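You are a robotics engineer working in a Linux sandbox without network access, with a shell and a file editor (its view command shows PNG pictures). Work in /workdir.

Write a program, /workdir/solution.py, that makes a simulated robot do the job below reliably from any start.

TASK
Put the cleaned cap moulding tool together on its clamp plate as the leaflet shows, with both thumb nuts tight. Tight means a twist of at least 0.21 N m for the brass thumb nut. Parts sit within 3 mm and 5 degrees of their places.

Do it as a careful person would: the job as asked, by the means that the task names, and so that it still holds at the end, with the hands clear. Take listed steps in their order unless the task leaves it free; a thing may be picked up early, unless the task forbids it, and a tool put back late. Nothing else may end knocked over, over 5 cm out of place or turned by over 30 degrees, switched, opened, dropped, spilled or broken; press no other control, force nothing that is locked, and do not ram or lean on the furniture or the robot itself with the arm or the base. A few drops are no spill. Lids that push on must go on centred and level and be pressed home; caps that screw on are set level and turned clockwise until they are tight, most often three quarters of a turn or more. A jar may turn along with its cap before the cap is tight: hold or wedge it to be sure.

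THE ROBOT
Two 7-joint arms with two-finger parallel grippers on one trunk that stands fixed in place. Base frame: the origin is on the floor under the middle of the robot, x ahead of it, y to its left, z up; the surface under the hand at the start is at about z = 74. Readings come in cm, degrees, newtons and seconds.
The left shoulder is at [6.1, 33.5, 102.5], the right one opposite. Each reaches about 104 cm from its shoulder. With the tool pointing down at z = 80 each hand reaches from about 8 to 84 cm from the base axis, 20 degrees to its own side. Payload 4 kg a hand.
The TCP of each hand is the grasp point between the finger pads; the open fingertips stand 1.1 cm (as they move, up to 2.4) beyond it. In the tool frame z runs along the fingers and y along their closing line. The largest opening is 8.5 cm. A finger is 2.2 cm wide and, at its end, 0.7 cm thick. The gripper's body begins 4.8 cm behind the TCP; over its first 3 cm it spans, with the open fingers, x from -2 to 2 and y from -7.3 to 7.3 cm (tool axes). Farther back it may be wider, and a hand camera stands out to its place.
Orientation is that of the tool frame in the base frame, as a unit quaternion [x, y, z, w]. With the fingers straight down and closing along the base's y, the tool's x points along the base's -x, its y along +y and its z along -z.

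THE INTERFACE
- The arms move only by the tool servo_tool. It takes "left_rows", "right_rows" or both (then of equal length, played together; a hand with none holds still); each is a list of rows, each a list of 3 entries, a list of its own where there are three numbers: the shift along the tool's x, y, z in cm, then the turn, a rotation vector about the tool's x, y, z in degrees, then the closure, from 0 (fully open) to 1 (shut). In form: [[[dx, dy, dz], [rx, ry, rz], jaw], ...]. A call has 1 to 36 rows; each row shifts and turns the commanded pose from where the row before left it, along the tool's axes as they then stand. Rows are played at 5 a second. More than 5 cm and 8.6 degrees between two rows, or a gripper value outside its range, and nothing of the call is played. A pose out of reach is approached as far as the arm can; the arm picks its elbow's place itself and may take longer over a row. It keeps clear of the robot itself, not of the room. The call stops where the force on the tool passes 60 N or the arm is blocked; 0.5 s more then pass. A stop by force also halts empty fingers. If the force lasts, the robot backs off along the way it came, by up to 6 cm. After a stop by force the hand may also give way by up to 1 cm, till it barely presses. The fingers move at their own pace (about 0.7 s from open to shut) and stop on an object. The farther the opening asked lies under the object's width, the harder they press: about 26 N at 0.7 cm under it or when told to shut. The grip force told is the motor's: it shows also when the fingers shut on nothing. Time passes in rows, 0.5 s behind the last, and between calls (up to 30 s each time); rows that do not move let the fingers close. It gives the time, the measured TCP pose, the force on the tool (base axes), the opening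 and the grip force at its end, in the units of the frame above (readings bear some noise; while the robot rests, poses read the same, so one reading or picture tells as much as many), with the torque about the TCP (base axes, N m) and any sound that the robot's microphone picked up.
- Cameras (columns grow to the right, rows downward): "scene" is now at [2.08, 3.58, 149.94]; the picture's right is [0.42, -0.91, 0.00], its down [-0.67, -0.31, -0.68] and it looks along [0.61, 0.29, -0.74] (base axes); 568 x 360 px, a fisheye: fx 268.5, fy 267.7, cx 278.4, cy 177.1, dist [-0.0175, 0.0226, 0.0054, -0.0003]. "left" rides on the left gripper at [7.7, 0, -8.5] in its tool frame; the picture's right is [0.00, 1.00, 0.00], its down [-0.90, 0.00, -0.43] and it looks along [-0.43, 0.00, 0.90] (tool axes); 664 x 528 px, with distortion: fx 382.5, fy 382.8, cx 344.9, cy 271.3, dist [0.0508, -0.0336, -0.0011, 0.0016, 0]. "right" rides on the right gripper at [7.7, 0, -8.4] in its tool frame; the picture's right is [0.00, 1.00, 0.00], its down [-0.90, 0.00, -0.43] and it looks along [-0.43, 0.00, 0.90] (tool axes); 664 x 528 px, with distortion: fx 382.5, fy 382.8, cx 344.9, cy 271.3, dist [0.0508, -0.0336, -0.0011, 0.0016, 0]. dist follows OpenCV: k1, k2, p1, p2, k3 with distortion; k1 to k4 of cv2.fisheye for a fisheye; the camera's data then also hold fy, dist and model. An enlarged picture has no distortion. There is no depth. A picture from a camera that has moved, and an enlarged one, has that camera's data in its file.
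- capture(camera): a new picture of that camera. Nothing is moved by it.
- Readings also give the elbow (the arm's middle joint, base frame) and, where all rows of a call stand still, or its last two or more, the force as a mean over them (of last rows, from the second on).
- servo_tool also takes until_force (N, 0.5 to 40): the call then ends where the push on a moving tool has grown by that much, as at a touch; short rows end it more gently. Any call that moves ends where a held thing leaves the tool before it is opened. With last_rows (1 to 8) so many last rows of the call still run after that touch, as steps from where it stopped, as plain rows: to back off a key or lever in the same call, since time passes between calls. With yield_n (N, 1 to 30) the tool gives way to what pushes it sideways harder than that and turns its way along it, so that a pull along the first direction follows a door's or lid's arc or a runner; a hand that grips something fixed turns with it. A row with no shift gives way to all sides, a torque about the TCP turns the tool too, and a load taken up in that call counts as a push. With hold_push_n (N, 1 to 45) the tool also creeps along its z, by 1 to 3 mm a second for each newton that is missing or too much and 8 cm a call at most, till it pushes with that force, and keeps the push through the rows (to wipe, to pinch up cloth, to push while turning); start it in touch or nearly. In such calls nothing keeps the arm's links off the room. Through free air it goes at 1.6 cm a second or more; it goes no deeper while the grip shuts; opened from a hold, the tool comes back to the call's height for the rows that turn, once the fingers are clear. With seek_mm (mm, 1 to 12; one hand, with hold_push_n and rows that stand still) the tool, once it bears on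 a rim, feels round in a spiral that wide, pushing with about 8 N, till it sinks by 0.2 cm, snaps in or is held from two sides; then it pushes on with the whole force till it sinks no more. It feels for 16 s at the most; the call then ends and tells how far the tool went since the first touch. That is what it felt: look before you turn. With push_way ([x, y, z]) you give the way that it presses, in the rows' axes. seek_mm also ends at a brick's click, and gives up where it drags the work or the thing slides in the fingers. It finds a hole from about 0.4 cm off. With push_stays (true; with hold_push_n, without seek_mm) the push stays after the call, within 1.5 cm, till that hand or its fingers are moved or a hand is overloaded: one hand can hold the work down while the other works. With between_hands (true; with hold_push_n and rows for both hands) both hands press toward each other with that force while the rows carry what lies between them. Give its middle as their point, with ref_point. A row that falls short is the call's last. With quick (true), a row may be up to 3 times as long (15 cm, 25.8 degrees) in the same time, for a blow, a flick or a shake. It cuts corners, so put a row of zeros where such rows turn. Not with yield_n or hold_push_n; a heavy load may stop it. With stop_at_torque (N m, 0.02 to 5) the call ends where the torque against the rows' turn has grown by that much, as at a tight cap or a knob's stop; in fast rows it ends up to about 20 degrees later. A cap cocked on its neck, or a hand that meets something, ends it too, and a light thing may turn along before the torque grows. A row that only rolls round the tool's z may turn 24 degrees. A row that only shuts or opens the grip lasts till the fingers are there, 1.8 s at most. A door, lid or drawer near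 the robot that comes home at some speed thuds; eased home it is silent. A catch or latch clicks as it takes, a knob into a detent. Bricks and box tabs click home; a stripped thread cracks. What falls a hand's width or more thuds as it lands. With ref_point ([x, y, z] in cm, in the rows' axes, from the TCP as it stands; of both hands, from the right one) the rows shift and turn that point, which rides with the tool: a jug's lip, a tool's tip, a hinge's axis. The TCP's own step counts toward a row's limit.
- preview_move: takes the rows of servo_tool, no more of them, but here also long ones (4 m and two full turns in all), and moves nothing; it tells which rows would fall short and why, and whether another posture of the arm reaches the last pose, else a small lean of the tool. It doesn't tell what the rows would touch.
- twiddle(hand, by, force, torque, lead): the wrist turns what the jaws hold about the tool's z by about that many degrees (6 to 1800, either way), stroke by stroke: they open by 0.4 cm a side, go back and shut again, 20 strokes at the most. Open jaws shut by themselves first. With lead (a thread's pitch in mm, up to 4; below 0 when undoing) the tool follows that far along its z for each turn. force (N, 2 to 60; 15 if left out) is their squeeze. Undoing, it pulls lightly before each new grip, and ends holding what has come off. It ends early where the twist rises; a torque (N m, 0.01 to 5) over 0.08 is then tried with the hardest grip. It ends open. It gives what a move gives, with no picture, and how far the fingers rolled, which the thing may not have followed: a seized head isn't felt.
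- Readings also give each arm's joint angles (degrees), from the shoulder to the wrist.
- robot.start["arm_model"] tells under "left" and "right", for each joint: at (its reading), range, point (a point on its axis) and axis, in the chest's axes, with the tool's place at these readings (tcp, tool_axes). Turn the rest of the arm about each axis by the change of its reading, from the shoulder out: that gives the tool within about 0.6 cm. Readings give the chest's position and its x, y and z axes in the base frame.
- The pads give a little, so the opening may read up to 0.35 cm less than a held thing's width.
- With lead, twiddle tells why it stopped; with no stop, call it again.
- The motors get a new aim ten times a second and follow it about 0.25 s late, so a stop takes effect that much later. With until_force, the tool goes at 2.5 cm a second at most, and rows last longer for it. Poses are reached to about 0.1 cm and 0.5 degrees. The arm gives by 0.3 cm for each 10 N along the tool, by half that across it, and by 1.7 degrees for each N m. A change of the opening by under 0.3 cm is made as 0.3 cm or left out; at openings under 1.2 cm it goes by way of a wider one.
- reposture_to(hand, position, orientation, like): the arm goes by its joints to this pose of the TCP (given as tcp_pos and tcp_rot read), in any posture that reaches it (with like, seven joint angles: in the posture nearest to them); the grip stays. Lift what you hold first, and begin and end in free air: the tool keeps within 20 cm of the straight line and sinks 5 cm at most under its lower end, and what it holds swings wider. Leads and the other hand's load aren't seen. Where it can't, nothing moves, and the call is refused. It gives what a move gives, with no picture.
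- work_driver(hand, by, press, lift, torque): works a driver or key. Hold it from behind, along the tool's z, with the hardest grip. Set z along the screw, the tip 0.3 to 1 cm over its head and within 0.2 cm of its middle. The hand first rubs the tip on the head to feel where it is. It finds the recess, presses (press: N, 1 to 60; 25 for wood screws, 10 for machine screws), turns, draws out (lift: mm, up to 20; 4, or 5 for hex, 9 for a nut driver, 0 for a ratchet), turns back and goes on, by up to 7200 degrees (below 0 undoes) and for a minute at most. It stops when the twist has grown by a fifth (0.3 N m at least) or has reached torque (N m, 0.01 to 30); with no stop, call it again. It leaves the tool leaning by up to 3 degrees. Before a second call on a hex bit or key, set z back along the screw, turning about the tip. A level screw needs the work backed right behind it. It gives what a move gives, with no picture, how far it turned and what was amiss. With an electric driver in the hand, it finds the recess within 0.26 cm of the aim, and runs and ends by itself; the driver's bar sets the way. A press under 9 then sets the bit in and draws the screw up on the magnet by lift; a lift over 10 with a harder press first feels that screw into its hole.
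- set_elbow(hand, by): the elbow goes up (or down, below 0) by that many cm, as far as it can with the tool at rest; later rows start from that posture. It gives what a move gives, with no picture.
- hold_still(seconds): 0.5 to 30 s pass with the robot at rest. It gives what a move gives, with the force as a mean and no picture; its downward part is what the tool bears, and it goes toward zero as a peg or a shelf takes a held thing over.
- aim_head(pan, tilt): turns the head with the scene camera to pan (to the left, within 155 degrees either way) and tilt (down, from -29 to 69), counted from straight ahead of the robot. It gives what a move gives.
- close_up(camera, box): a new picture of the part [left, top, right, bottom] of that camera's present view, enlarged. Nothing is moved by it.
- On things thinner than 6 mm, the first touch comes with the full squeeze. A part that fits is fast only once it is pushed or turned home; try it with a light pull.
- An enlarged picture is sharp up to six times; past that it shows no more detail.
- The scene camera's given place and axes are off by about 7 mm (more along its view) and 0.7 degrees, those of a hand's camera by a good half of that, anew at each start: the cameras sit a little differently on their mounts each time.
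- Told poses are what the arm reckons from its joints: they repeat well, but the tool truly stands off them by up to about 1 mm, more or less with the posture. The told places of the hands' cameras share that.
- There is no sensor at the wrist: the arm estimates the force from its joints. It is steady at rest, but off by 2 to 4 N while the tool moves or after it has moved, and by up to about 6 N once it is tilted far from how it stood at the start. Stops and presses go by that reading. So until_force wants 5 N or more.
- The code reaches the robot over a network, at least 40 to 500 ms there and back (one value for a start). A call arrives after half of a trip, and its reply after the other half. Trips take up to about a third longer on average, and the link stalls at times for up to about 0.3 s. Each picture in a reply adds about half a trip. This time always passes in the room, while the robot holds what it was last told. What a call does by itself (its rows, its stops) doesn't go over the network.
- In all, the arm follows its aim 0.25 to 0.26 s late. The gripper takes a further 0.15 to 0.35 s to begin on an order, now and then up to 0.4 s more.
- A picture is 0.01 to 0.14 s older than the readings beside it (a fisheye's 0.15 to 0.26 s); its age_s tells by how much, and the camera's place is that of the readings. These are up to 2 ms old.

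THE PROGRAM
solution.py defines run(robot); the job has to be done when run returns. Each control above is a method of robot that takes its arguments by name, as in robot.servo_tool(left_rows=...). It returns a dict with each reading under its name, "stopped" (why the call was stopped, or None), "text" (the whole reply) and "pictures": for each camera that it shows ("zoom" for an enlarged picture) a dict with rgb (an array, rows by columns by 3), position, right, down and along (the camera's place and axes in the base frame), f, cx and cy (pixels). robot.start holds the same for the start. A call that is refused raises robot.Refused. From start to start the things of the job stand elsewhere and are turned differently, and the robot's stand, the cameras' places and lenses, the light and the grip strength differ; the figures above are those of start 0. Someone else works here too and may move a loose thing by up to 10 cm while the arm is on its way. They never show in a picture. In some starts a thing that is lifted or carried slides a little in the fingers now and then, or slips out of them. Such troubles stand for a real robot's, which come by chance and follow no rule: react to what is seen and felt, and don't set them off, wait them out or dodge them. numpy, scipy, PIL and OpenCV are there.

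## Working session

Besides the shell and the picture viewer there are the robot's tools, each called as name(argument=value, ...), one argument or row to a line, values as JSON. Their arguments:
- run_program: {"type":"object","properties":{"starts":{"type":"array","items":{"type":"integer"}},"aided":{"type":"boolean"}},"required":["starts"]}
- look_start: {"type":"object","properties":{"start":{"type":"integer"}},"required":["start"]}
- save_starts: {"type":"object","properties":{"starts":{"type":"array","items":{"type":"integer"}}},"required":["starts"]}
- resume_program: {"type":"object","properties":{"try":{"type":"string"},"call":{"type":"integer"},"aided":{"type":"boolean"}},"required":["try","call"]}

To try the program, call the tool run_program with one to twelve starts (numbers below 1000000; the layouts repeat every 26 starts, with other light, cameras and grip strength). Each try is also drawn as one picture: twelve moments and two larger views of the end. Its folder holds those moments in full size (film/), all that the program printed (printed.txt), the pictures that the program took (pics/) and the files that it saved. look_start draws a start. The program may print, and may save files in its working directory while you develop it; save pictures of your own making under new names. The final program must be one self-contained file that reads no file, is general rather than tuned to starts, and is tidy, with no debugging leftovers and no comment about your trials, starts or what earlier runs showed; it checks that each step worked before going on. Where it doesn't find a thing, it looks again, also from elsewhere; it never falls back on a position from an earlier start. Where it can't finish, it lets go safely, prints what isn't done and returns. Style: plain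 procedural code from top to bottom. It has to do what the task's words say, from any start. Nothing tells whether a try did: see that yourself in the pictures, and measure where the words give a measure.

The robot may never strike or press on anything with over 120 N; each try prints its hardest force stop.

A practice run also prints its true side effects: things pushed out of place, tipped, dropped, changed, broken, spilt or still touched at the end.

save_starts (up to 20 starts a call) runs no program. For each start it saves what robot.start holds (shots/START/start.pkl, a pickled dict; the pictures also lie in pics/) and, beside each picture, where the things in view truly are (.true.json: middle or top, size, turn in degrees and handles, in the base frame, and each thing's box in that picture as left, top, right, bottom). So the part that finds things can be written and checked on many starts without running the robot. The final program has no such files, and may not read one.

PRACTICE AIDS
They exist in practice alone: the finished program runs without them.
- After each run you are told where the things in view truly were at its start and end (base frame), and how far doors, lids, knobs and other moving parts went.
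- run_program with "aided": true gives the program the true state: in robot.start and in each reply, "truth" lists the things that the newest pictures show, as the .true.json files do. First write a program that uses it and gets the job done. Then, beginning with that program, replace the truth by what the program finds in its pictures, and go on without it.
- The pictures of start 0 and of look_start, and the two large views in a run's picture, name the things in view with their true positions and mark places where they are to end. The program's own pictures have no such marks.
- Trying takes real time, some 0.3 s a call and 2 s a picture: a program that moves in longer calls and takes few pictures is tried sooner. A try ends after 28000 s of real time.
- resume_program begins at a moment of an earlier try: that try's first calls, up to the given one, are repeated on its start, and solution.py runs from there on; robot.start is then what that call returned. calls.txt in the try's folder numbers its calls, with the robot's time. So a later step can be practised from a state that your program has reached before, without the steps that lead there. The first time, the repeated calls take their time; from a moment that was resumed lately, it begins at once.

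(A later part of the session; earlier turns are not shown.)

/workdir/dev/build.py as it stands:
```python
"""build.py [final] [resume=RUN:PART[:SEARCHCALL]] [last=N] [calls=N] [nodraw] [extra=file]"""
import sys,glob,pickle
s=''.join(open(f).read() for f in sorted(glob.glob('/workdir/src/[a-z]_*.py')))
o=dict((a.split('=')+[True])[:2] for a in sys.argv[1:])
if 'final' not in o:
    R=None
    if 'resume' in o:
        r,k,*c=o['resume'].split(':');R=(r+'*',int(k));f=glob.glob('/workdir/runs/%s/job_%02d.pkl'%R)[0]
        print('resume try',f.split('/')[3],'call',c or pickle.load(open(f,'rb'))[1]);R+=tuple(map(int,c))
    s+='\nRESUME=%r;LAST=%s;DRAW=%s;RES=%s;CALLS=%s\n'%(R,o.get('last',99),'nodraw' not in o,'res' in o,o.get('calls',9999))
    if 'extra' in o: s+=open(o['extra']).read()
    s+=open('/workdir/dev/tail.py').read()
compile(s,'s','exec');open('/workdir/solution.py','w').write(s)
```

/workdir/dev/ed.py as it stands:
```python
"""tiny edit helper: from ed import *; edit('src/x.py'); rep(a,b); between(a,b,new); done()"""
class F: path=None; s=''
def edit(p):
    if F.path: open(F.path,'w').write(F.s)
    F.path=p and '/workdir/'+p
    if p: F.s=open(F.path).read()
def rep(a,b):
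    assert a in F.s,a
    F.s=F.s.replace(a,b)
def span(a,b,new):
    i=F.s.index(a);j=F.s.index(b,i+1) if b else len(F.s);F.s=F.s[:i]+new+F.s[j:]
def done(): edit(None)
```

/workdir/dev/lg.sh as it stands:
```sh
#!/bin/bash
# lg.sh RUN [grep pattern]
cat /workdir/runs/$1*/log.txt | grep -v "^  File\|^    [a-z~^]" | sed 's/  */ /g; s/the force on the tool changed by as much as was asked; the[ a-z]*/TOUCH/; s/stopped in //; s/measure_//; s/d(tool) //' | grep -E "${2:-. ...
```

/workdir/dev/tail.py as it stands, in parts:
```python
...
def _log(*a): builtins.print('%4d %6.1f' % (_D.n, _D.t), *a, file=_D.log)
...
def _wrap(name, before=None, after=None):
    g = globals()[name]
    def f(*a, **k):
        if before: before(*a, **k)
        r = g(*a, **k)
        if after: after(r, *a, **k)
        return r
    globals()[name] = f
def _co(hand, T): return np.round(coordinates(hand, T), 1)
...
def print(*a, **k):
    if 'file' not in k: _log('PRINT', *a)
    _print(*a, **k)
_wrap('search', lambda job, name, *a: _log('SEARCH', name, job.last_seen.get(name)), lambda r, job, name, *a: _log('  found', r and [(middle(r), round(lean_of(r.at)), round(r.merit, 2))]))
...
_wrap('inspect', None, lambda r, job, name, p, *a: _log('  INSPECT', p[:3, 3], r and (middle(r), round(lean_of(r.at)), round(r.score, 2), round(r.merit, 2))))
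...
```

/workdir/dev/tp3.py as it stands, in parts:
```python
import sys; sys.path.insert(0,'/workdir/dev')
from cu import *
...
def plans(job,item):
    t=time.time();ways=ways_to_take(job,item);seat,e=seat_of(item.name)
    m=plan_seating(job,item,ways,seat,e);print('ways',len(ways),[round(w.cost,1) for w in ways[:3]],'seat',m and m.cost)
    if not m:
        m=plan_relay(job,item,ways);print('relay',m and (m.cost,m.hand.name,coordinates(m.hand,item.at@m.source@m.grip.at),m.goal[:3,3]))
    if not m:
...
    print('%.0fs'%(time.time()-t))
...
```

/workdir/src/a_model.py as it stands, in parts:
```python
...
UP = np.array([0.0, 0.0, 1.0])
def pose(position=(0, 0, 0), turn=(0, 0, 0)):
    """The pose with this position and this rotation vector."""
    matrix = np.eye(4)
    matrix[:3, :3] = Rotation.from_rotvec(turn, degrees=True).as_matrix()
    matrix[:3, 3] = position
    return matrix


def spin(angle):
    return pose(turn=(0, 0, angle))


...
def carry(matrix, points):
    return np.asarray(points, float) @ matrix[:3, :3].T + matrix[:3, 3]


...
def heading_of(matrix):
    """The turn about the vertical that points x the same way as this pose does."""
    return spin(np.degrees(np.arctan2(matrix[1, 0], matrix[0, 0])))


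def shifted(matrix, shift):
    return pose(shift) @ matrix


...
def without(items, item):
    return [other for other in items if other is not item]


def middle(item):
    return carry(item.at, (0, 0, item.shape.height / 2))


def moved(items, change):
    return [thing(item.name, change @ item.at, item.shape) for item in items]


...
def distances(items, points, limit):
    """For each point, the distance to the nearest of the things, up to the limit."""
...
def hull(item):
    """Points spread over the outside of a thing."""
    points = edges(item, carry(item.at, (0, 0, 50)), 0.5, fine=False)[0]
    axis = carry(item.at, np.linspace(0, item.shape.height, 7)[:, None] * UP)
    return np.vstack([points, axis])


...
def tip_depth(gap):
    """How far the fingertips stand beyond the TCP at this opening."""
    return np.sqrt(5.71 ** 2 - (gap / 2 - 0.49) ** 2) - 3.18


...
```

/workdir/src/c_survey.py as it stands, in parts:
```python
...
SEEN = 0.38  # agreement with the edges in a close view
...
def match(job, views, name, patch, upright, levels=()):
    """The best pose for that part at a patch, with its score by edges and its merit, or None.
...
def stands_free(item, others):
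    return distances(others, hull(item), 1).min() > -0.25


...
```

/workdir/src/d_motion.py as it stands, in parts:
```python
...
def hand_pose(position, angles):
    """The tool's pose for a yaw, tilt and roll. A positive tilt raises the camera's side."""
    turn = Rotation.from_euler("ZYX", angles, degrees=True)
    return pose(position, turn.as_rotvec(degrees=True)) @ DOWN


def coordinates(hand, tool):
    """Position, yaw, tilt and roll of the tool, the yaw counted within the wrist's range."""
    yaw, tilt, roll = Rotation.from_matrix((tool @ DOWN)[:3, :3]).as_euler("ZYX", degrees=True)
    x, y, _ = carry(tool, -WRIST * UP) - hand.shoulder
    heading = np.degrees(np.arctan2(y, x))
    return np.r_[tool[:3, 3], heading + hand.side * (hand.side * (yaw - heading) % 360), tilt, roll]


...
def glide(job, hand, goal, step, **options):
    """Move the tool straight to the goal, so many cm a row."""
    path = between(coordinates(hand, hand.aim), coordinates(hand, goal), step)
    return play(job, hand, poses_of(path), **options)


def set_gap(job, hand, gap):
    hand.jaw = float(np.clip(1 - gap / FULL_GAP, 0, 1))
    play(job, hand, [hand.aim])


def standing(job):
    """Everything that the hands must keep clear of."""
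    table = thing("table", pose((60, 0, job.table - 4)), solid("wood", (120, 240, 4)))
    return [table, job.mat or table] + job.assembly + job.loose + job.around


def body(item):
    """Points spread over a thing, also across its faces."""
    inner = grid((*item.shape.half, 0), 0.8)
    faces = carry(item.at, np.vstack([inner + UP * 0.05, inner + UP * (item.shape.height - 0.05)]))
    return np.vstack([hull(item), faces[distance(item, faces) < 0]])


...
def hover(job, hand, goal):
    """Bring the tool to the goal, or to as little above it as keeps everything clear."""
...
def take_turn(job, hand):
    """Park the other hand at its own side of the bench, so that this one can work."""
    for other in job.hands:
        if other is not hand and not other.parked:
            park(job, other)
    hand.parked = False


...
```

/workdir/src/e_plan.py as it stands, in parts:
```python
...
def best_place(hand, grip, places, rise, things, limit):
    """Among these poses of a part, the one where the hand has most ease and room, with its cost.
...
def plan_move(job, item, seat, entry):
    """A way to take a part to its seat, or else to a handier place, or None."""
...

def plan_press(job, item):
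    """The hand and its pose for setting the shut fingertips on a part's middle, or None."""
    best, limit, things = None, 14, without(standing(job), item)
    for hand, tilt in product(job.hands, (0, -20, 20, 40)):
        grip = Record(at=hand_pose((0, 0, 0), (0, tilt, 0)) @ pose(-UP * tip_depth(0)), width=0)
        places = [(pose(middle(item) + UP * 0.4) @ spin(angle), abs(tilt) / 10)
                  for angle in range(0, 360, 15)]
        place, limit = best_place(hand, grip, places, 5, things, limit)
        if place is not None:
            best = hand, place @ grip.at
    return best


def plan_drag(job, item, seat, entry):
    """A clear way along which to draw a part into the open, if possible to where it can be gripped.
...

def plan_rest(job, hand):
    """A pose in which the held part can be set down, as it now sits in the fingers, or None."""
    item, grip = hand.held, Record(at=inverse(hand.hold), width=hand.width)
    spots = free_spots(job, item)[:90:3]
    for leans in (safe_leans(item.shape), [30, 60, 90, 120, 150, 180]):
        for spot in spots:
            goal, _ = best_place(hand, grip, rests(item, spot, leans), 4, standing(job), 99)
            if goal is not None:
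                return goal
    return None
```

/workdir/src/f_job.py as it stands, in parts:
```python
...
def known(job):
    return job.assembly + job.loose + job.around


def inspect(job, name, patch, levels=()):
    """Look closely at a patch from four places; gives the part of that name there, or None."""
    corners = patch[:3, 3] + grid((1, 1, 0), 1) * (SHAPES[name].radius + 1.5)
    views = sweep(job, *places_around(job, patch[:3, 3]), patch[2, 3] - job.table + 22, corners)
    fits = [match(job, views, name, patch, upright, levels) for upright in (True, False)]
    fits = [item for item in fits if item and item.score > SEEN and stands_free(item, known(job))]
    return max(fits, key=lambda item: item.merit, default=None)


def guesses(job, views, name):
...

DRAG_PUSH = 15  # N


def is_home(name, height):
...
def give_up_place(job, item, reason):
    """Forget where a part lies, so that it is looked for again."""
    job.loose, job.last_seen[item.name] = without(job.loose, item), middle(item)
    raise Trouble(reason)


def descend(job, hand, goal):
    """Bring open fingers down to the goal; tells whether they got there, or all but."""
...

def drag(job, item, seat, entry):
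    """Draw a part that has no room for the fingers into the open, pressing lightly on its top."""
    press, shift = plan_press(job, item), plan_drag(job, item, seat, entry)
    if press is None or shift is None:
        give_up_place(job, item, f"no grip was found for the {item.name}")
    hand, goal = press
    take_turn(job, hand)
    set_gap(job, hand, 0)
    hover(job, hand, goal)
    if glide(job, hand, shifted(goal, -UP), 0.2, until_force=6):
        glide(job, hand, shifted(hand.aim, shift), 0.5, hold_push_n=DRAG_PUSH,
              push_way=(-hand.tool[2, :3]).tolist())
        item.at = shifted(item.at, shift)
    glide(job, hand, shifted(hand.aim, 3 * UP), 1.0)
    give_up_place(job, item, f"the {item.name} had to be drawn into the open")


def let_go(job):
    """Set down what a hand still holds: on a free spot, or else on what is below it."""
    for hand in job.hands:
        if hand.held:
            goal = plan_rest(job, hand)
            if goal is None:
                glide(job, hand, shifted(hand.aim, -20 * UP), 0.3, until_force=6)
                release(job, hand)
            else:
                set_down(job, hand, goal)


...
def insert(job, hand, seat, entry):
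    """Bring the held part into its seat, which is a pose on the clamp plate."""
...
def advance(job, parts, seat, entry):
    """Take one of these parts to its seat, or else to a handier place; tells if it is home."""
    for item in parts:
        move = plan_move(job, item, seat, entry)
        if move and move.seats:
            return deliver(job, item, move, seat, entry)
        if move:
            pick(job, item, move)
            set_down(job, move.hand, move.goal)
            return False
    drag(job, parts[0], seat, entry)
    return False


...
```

```bash
cd /workdir; cat > /tmp/e.py <<'EOF'
import sys; sys.path.insert(0,'/workdir/dev')
from ed import *
edit('src/e_plan.py')
span('def plan_press(','def plan_rest(','''def lanes(job, item):
    """Shifts by which a part can slide over the bench, the short ones into the open first.

    Small things that would be brushed on the way only count against a shift.
    """
    outline, things = body(item) + UP * 0.2, without(standing(job), item)
    firm = [other for other in things if other.shape.size or other.name == "cloth"] + job.assembly
    now, found = min(0, distances(things, outline, 0.1).min()) - 0.05, []
    for length, angle in product((3, 6, 10, 14), range(0, 360, 30)):
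        shift = carry(heading_of(item.at) @ spin(angle), (length, 0, 0))
        lane = np.vstack([outline + part * shift for part in np.linspace(0, 1, 3 * length)])
        end = middle(item) + shift
        if (cv2.pointPolygonTest(job.bench, end[:2].tolist(), True) > 6
                and distances(firm, lane, 0.1).min() > now):
            brushes = distances(things, lane, 0.1).min() < now
            room = distances(things[2:], end[None], 7)[0]
            found.append((length / 5 + 2 * brushes - room + end[0] / 10, shift))
    return [shift for _, shift in sorted(found, key=lambda both: both[0])]


def place_behind(job, item, shift):
    """The hand and its pose from which the shut fingers can push a part by that shift, or None."""
    length, outline = np.linalg.norm(shift), hull(item)
    point = middle(item) + shift / length * (((outline - middle(item)) @ shift).min() / length - 2)
    things = [item] + [other for part in np.linspace(0, 1 + 1 / length, int(length / 1.5) + 1)
                       for other in moved(without(standing(job), item), pose(-part * shift))]
    best, limit, heading = None, 14, np.degrees(np.arctan2(shift[1], shift[0]))
    for hand, tilt in product(job.hands, (0, -20, 20, 40)):
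        grip = Record(at=hand_pose((0, 0, 0), (0, tilt, 0)) @ pose(-UP * tip_depth(0)), width=0)
        places = [(pose((*point[:2], outline[:, 2].min() + lift), (0, 0, heading + angle)),
                   abs(tilt) / 10 + lift)
                  for angle in range(0, 360, 90) for lift in np.arange(0.2, 1.3, 0.25)
                  if outline[:, 2].min() + lift < middle(item)[2] + 0.2]
        place, limit = best_place(hand, grip, places, 5, things, limit)
        if place is not None:
            best = Record(hand=hand, start=place @ grip.at, shift=shift)
    return best


def plan_push(job, item, seat, entry):
    """A way to push a part into the open, if possible to where it can be gripped, or None."""
    start, pushes = item.at, []
    for shift in lanes(job, item):
        push = len(pushes) < 10 and place_behind(job, item, shift)
        if push:
            item.at = shifted(start, shift)
            move, item.at = plan_move(job, item, seat, entry), start
            if move:
                return push
            pushes.append(push)
    return pushes[0] if pushes else None


''')
edit('src/f_job.py')
rep("DRAG_PUSH = 15  # N\n\n","")
span('def drag(','def let_go(','''def push_aside(job, item, push):
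    """Push a part that has no room for the fingers into the open."""
    hand, way = push.hand, push.shift / np.linalg.norm(push.shift)
    take_turn(job, hand)
    set_gap(job, hand, 0)
    hover(job, hand, push.start)
    if descend(job, hand, push.start):
        glide(job, hand, shifted(push.start, push.shift + way), 0.4, until_force=25)
        item.at = shifted(item.at, (hand.tool - push.start)[:3, 3] - way)
        glide(job, hand, shifted(hand.aim, -0.5 * way), 0.5)
    else:
        hand.failed.append(push.start)
    give_up_place(job, item, f"the {item.name} had to be pushed into the open")


''')
rep('''    drag(job, parts[0], seat, entry)
    return False
''','''    push = plan_push(job, parts[0], seat, entry)
    if push:
        push_aside(job, parts[0], push)
    give_up_place(job, parts[0], f"no grip was found for the {parts[0].name}")
''')
rep('''        hand.failed.append(push.start)
    give_up_place(job, item, f"the {item.name} had to be pushed into the open")
''','''        hand.failed.append(push.start)
''')
rep('''f"no grip was found for the {parts[0].name}")''','''f"the {parts[0].name} could not be gripped where it lay")''')
rep('''    fits = [match(job, views, name, patch, upright, levels) for upright in (True, False)]
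    fits = [item for item in fits if item and item.score > SEEN and stands_free(item, known(job))]
''','''    fits = [match(job, views, name, patch, upright, levels) for upright in (True, False)]
    if fits[1]:
        fits.append(match(job, views, name, pose(middle(fits[1])) @ heading_of(fits[1].at), True, levels))
    fits = [item for item in fits if item and item.score > SEEN and stands_free(item, known(job))]
''')
edit('dev/tail.py')
rep("_wrap('plan_drag', None, lambda r, job, i, *a: _log('DRAG', i.name, middle(i), r))","_wrap('plan_push', None, lambda r, job, i, *a: _log('PUSH', i.name, middle(i), r and (r.hand.name, _co(r.hand, r.start), r.shift)))")
edit('dev/tp3.py')
rep("p=plan_press(job,item);print('press',p and (p[0].name,coordinates(*p)),'drag',plan_drag(job,item,seat,e))","p=plan_push(job,item,seat,e);print('push',p and (p.hand.name,coordinates(p.hand,p.start),p.shift))")
done()
EOF
python /tmp/e.py; OMP_NUM_THREADS=1 python dev/tp3.py | head -10; cat dev/tp2.py
```

```text
retainer plate [57.14 -1.3  75.55] 2.1632676668865267e-05 0.9943668067455292
ways 0 [] seat None
relay None
push ('right', array([  56.95,    7.9 ,   77.86, -178.8 ,    0.  ,    0.  ]), array([  0.21, -10.  ,   0.  ]))
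14s
ejector plate [55.87 -1.46 76.66] 24.034325092741515 0.8626742959022522
ways 0 [] seat None
relay None
push ('right', array([  56.78,  -10.66,   78.73, -179.73,  -20.  ,    0.  ]), array([-0.03,  6.  ,  0.  ]))
25s
"""offline: plan chains for parts lying on their side at random places"""
import sys;sys.path.insert(0,'/workdir/dev')
from tp import *
def chain(job,item,seat,entry):
    o='';name=item.name;level=seat[2,3]
    for k in range(5):
        ways=ways_to_take(job,item);m=plan_seating(job,item,ways,seat,entry)
        if m: return o+' '+desc(m,item),k
        m=plan_relay(job,item,ways)
        if not m: return o+' NO PLAN',9
        o+=' RELAY '+desc(m,item)+' L%d;'%(lean_of(m.goal))
        item.at=m.goal if lean_of(m.goal)>45 else resting(thing(name,pose(m.goal[:3,3])@heading_of(m.goal)),hull(thing(name,m.goal))[:,2].min())
    return o+' LOOP',9
s=int(sys.argv[1]);rng=np.random.default_rng(s);job=surveyed(s)
for name,seats,level,entry in STEPS:
    for x in seats:
        seat=pose((x,0,level));item=choose(job,name,seat)[0];res=[];t=time.time()
        for k in range(0 if is_plate(item.shape) else int(sys.argv[2])):
            while 1:
                p=np.array([rng.uniform(42,78),rng.uniform(-35,35),0]) if len(sys.argv)<5 else job.assembly[0].at[:3,3]*(1,1,0)+(rng.uniform(-9,9),rng.uniform(-16,16),0);lean=rng.choice([90,90,180]) if item.shape.tiers and not item.shape.two_way and name not in('ejector pin','sprue bush') else 90
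                if name=='ejector pin': lean=93.7
                if name=='sprue bush': lean=80
                if name=='core insert' and lean==90: lean=106
                if name=='cavity insert' and lean==90: lean=rng.choice([90,73])
                item.at=pose(p)@spin(rng.uniform(0,360))@pose(turn=(0,lean,0) if item.shape.tiers or rng.random()<.5 else (90,0,0))@pose(-UP*item.shape.height/2)
                L=levels_under(Record(**{**vars(job),"loose":without(job.loose,item)}),p,item.shape)
                if len(L)>1: continue
                item.at=resting(item,L[0])
                if distances(without(known(job),item),hull(item),3).min()>.2: break
            d='%s L%d h%d'%(middle(item),lean,np.degrees(np.arctan2(item.at[1,2],item.at[0,2])))
            o,n=chain(job,item,seat,entry);res.append(n)
            if n>int(sys.argv[3]): print('   ',d,o[:150])
        if res: print(name,x,res,'%.0fs'%(time.time()-t),flush=True)
        job.loose=without(job.loose,item);item.at=job.assembly[0].at@seat;job.assembly.append(item)
```

```bash
cd /workdir; python - <<'EOF'
import sys; sys.path.insert(0,'/workdir/dev')
from ed import *
edit('dev/tp2.py')
rep("        if not m: return o+' NO PLAN',9\n","""        if not m:
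            p=plan_push(job,item,seat,entry)
            if not p: return o+' NO PLAN',9
            o+=' PUSH %s;'%p.shift[:2];item.at=shifted(item.at,p.shift);continue
""")
rep("if n>int(sys.argv[3])","if n>int(sys.argv[3]) or 'PUSH' in o")
done()
EOF
(OMP_NUM_THREADS=1 timeout 1500 python dev/tp2.py 2 4 3 near > /tmp/tp2a.txt 2>&1 &) ; python dev/build.py resume=018_start10:6:159 last=6 calls=70
```

```text
resume try 018_start10 call ['159']
```

resume_program(
  try="018_start10",
  call=159,
)

```text
start 10: the program ran to its end; ended at 471 s after 70 calls; force stops 0; side effects: none; picture: runs/021_start10/film.png
truly, at the start (base frame, cm): ejector plate middle [53.7, 28.5, 76.5], turned -90.0 degrees; retainer plate middle [52.2, 3.0, 76.4], turned -90.0 degrees; core plate middle [63.2, 28.5, 76.8], turned -90.0 degrees; cavity plate middle [73.0, 28.5, 77.0], turned -90.0 degrees; riser block middle [52.2, 15.8, 77.2], turned -90.0 degrees; ejector pin middle [74.0, -19.9, 78.4], turned -90.0 degrees; return spring middle [74.9, 0.9, 76.3], turned 34.0 degrees; core insert middle [64.8, -13.8, 76.2], turned 117.0 degrees; stripper ring middle [68.6, -19.4, 75.6], turned 157.0 degrees; cavity insert middle [53.6, -25.3, 76.2], turned 7.0 degrees; riser block middle [52.2, -9.8, 77.2], turned -90.0 degrees; ejector pin middle [74.0, -30.7, 78.4], turned -90.0 degrees; return spring middle [73.2, -27.5, 76.3], turned -2.0 degrees; core insert middle [61.2, -18.5, 76.2], turned 83.0 degrees; stripper ring middle [76.8, -39.1, 74.4], turned 51.0 degrees; cavity insert middle [46.9, -28.9, 76.2], turned -121.0 degrees
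truly, at the end (base frame, cm): ejector plate middle [64.2, 3.0, 77.1], turned -90.0 degrees; retainer plate middle [56.9, -6.8, 75.6], turned -87.0 degrees; core plate middle [63.2, 28.5, 76.8], turned -90.0 degrees; cavity plate middle [73.0, 28.5, 77.0], turned -90.0 degrees; riser block middle [64.2, 12.0, 78.6], turned -90.0 degrees; ejector pin middle [64.2, 6.7, 80.3], turned -90.0 degrees; return spring middle [74.9, 0.9, 76.3], turned 34.0 degrees; core insert middle [64.8, -13.8, 76.2], turned 117.0 degrees; cavity insert middle [53.6, -25.3, 76.2], turned 7.0 degrees; riser block middle [64.2, -6.0, 78.6], turned -90.0 degrees; ejector pin middle [64.2, -0.6, 80.3], turned -61.0 degrees; core insert middle [61.2, -18.5, 76.2], turned 83.0 degrees; cavity insert middle [46.9, -28.9, 76.2], turned -121.0 degrees; sprue bush middle [70.6, -1.3, 76.8], turned -113.0 degrees; locating ring middle [60.4, -25.3, 75.7], turned -90.0 degrees; brass thumb nut middle [50.4, -14.9, 75.9], turned 113.0 degrees
Trying again: the retainer plate could not be gripped where it lay.
Trying again: the retainer plate could not be gripped where it lay.
Trying again: the retainer plate could not be gripped where it lay.
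ERR SystemExit('call budget')
```

```bash
cd /workdir; bash dev/lg.sh 021_start10 "" 250 | head -30; cat /tmp/tp2a.txt
```

```text
 159 0.0 == part 6 retainer plate 0.0 cpu 0
 159 0.0 SEARCH retainer plate [57.14 -1.3 75.55]
 177 332.0 INSPECT [57.16 -1.32 75.54] (array([57.14, -1.29, 75.59]), 0, 0.91, 1.0)
 177 332.0 found [(array([57.14, -1.29, 75.59]), 0, 1.0)]
 177 332.0 PUSH retainer plate [57.14 -1.29 75.59] ('right', array([ 56.9, 7.9, 77.9, -178.7, -0. , 0. ]), array([ 0.22, -10. , 0. ]))
 182 366.6 servo_tool {'until_force': 25} STOP row 25 (right hand): TOUCH| F [0.1, 2.1, -0.5] M [0.31, -0.08, -0.02] z [56.59, 0.94, 78.13] gap 0.0 | 
 183 367.4 PRINT Trying again: the retainer plate could not be gripped where it lay.
 183 367.4 SEARCH retainer plate [56.77 -7.26 75.82]
 201 388.6 INSPECT [56.99 -6.77 75.53] (array([57. , -6.78, 75.58]), 0, 0.89, 0.98)
 201 388.6 found [(array([57. , -6.78, 75.58]), 0, 0.98)]
 201 388.6 PUSH retainer plate [57. -6.78 75.58] ('right', array([ 56.5, 2.4, 78.1, -177.2, -0. , 0. ]), array([ 0.29, -5.99, 0. ]))
 205 416.3 servo_tool {'until_force': 25} STOP row 11 (right hand): TOUCH| F [1.0, 0.3, -0.1] M [0.25, 0.08, -0.01] z [56.55, 0.89, 78.48] gap 0.0 | 
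 206 417.3 PRINT Trying again: the retainer plate could not be gripped where it lay.
 206 417.3 SEARCH retainer plate [56.95 -7.3 75.92]
 224 438.9 INSPECT [56.97 -6.77 75.52] (array([56.99, -6.79, 75.56]), 0, 0.89, 0.97)
 224 438.9 found [(array([56.99, -6.79, 75.56]), 0, 0.97)]
 224 438.9 PUSH retainer plate [56.99 -6.79 75.56] ('right', array([ 56.6, 2.4, 78.1, -177.4, 0. , 0. ]), array([ 0.28, -5.99, 0. ]))
 228 469.8 servo_tool {'until_force': 25} STOP row 11 (right hand): TOUCH| F [1.4, 1.8, 0.2] M [0.17, 0.02, -0.2] z [56.59, 0.89, 78.46] gap 0.0 | 
 229 470.8 PRINT Trying again: the retainer plate could not be gripped where it lay.
 229 470.8 SEARCH retainer plate [56.97 -7.3 75.9 ]
 230 470.8 Traceback (most recent call last):
 ~~~~^^^^^^^^^^^^^^^
 ~~~~~~~^^^^^^^^^^^^^^^^^^^^^^^^
 ~~~~^^
 ~~~~~^^^^^^^^^^^^^^^^^^^^^^^^^^^^^^^^^^^^^^^^^^^^^^^^^^^
 V = _sweep(*a, **k); _pk.dump([_slim(v) for v in V], open('sweep_%03d.pkl' % _D.n, 'wb')); return V
 ~~~~~~~~~~~~~~~~~~~~^^^^^^^^^^^
 ^^^^^^^^^^^^^^^^^^^^^^^^^^^^^^^
SystemExit: call budget
 230 470.8 PRINT ERR SystemExit('call budget')
riser block -9 [1, 1, 2, 1] 13s
riser block 9 [0, 1, 1, 1] 10s
    [69.8 16.3 75.6] L93 h-66  PUSH [-1.2  2.7]; NO PLAN
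ejector pin -3.6 [0, 1, 9, 1] 40s
ejector pin 3.6 [1, 1, 1, 0] 20s
    [58.3  5.6 75.8] L90 h73  PUSH [ -4.1 -13.4]; RELAY r c6.3(g4.6 k1.3) y-286 t-40>y-44 t50 L0; r c0.9(g0.0 k1.8) y-89 t0>y-89 t0
    [59.6 16.3 75.8] L90 h143  NO PLAN
return spring -6 [2, 9, 1, 0] 51s
return spring 6 [0, 1, 1, 1] 21s
    [70.1 13.3 76.1] L180 h159  PUSH [ 3.8 -4.6]; RELAY l c6.5(g5.2 k0.9) y84 t50>y270 t-40 L89; r c6.7(g4.7 k0.6) y-89 t50>y-44 t-40
core insert -3.6 [1, 2, 1, 1] 34s
core insert 3.6 [1, 1, 1, 1] 32s
    [71.8 -0.  76.4] L90 h-173  PUSH [ 0.4 -3. ]; RELAY l c12.4(g8.4 k1.2) y6 t-20>y225 t50 L20; r c2.2(g1.4 k0.9) y-89 t0>y-89 t0
stripper ring -3.6 [2, 1, 0, 0] 69s
stripper ring 3.6 [0, 0, 0, 0] 19s
```

```bash
cd /workdir; cat /tmp/tp2a.txt | tail -14; pgrep -fa tp2.py; cat > /tmp/e.py <<'EOF'
import sys; sys.path.insert(0,'/workdir/dev')
from ed import *
edit('src/e_plan.py')
rep('''    Small things that would be brushed on the way only count against a shift.
''','''    Small loose parts that would be brushed on the way only count against a shift.
''')
rep('''    firm = [other for other in things if other.shape.size or other.name == "cloth"] + job.assembly
''','''    firm = [other for other in things if other.shape.size] + job.assembly + job.around
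''')
done()
EOF
python /tmp/e.py; python dev/build.py resume=018_start13:3:130 last=3 calls=100
```

```text
core insert -3.6 [1, 2, 1, 1] 34s
core insert 3.6 [1, 1, 1, 1] 32s
    [71.8 -0.  76.4] L90 h-173  PUSH [ 0.4 -3. ]; RELAY l c12.4(g8.4 k1.2) y6 t-20>y225 t50 L20; r c2.2(g1.4 k0.9) y-89 t0>y-89 t0
stripper ring -3.6 [2, 1, 0, 0] 69s
stripper ring 3.6 [0, 0, 0, 0] 19s
    [70.   2.3 75.8] L80 h-48  NO PLAN
    [70.3  9.1 75.8] L80 h-172  PUSH [ 0.4 -3. ]; RELAY r c17.4(g10.8 k1.2) y-175 t0>y-89 t10 L89; r c6.6(g6.0 k0.7) y-269 t-40>y-74 t50
sprue bush 0 [9, 0, 2, 1] 66s
cavity insert -3.6 [1, 1, 1, 1] 38s
cavity insert 3.6 [1, 1, 1, 1] 34s
    [72.   4.1 76.6] L90 h-82  NO PLAN
locating ring 0 [0, 1, 9, 0] 61s
thumb nut -9 [2, 2, 1, 2] 31s
thumb nut 9 [2, 2, 2, 2] 42s
resume try 018_start13 call ['130']
```

```bash
cd /workdir; ls; ls dev; wc -l src/*.py; ls runs | tail -20
```

```text
dev
pics
runs
shots
solution.py
src
start0
build.py
cal.pkl
cal0.py
cal1.pkl
cal1.py
col.py
cu.py
data.py
drop.py
e1.py
e2.py
e3.py
e4.py
ed.py
fing.py
fing2.py
fits.py
geo.py
leaf.py
lg.sh
lib0.py
lib1.py
meas.py
meas2.py
meas3.py
meas4.py
mont.py
nutx.py
slips.py
t1.py
t2.py
t3.py
t4.py
t5.py
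tail.py
tp.py
tp2.py
tp3.py
tv.py
vis0.py
x1.py
x2.py
  348 src/a_model.py
  241 src/b_vision.py
  293 src/c_survey.py
  195 src/d_motion.py
  248 src/e_plan.py
  559 src/f_job.py
 1884 total
014_start1
014_start2
014_start3
014_start4
015_start26
015_start28
015_start30
015_start31
016_start27
016_start29
016_start7
016_start8
017_start29
018_start10
018_start11
018_start13
018_start9
019_start10
020_start10
021_start10
```

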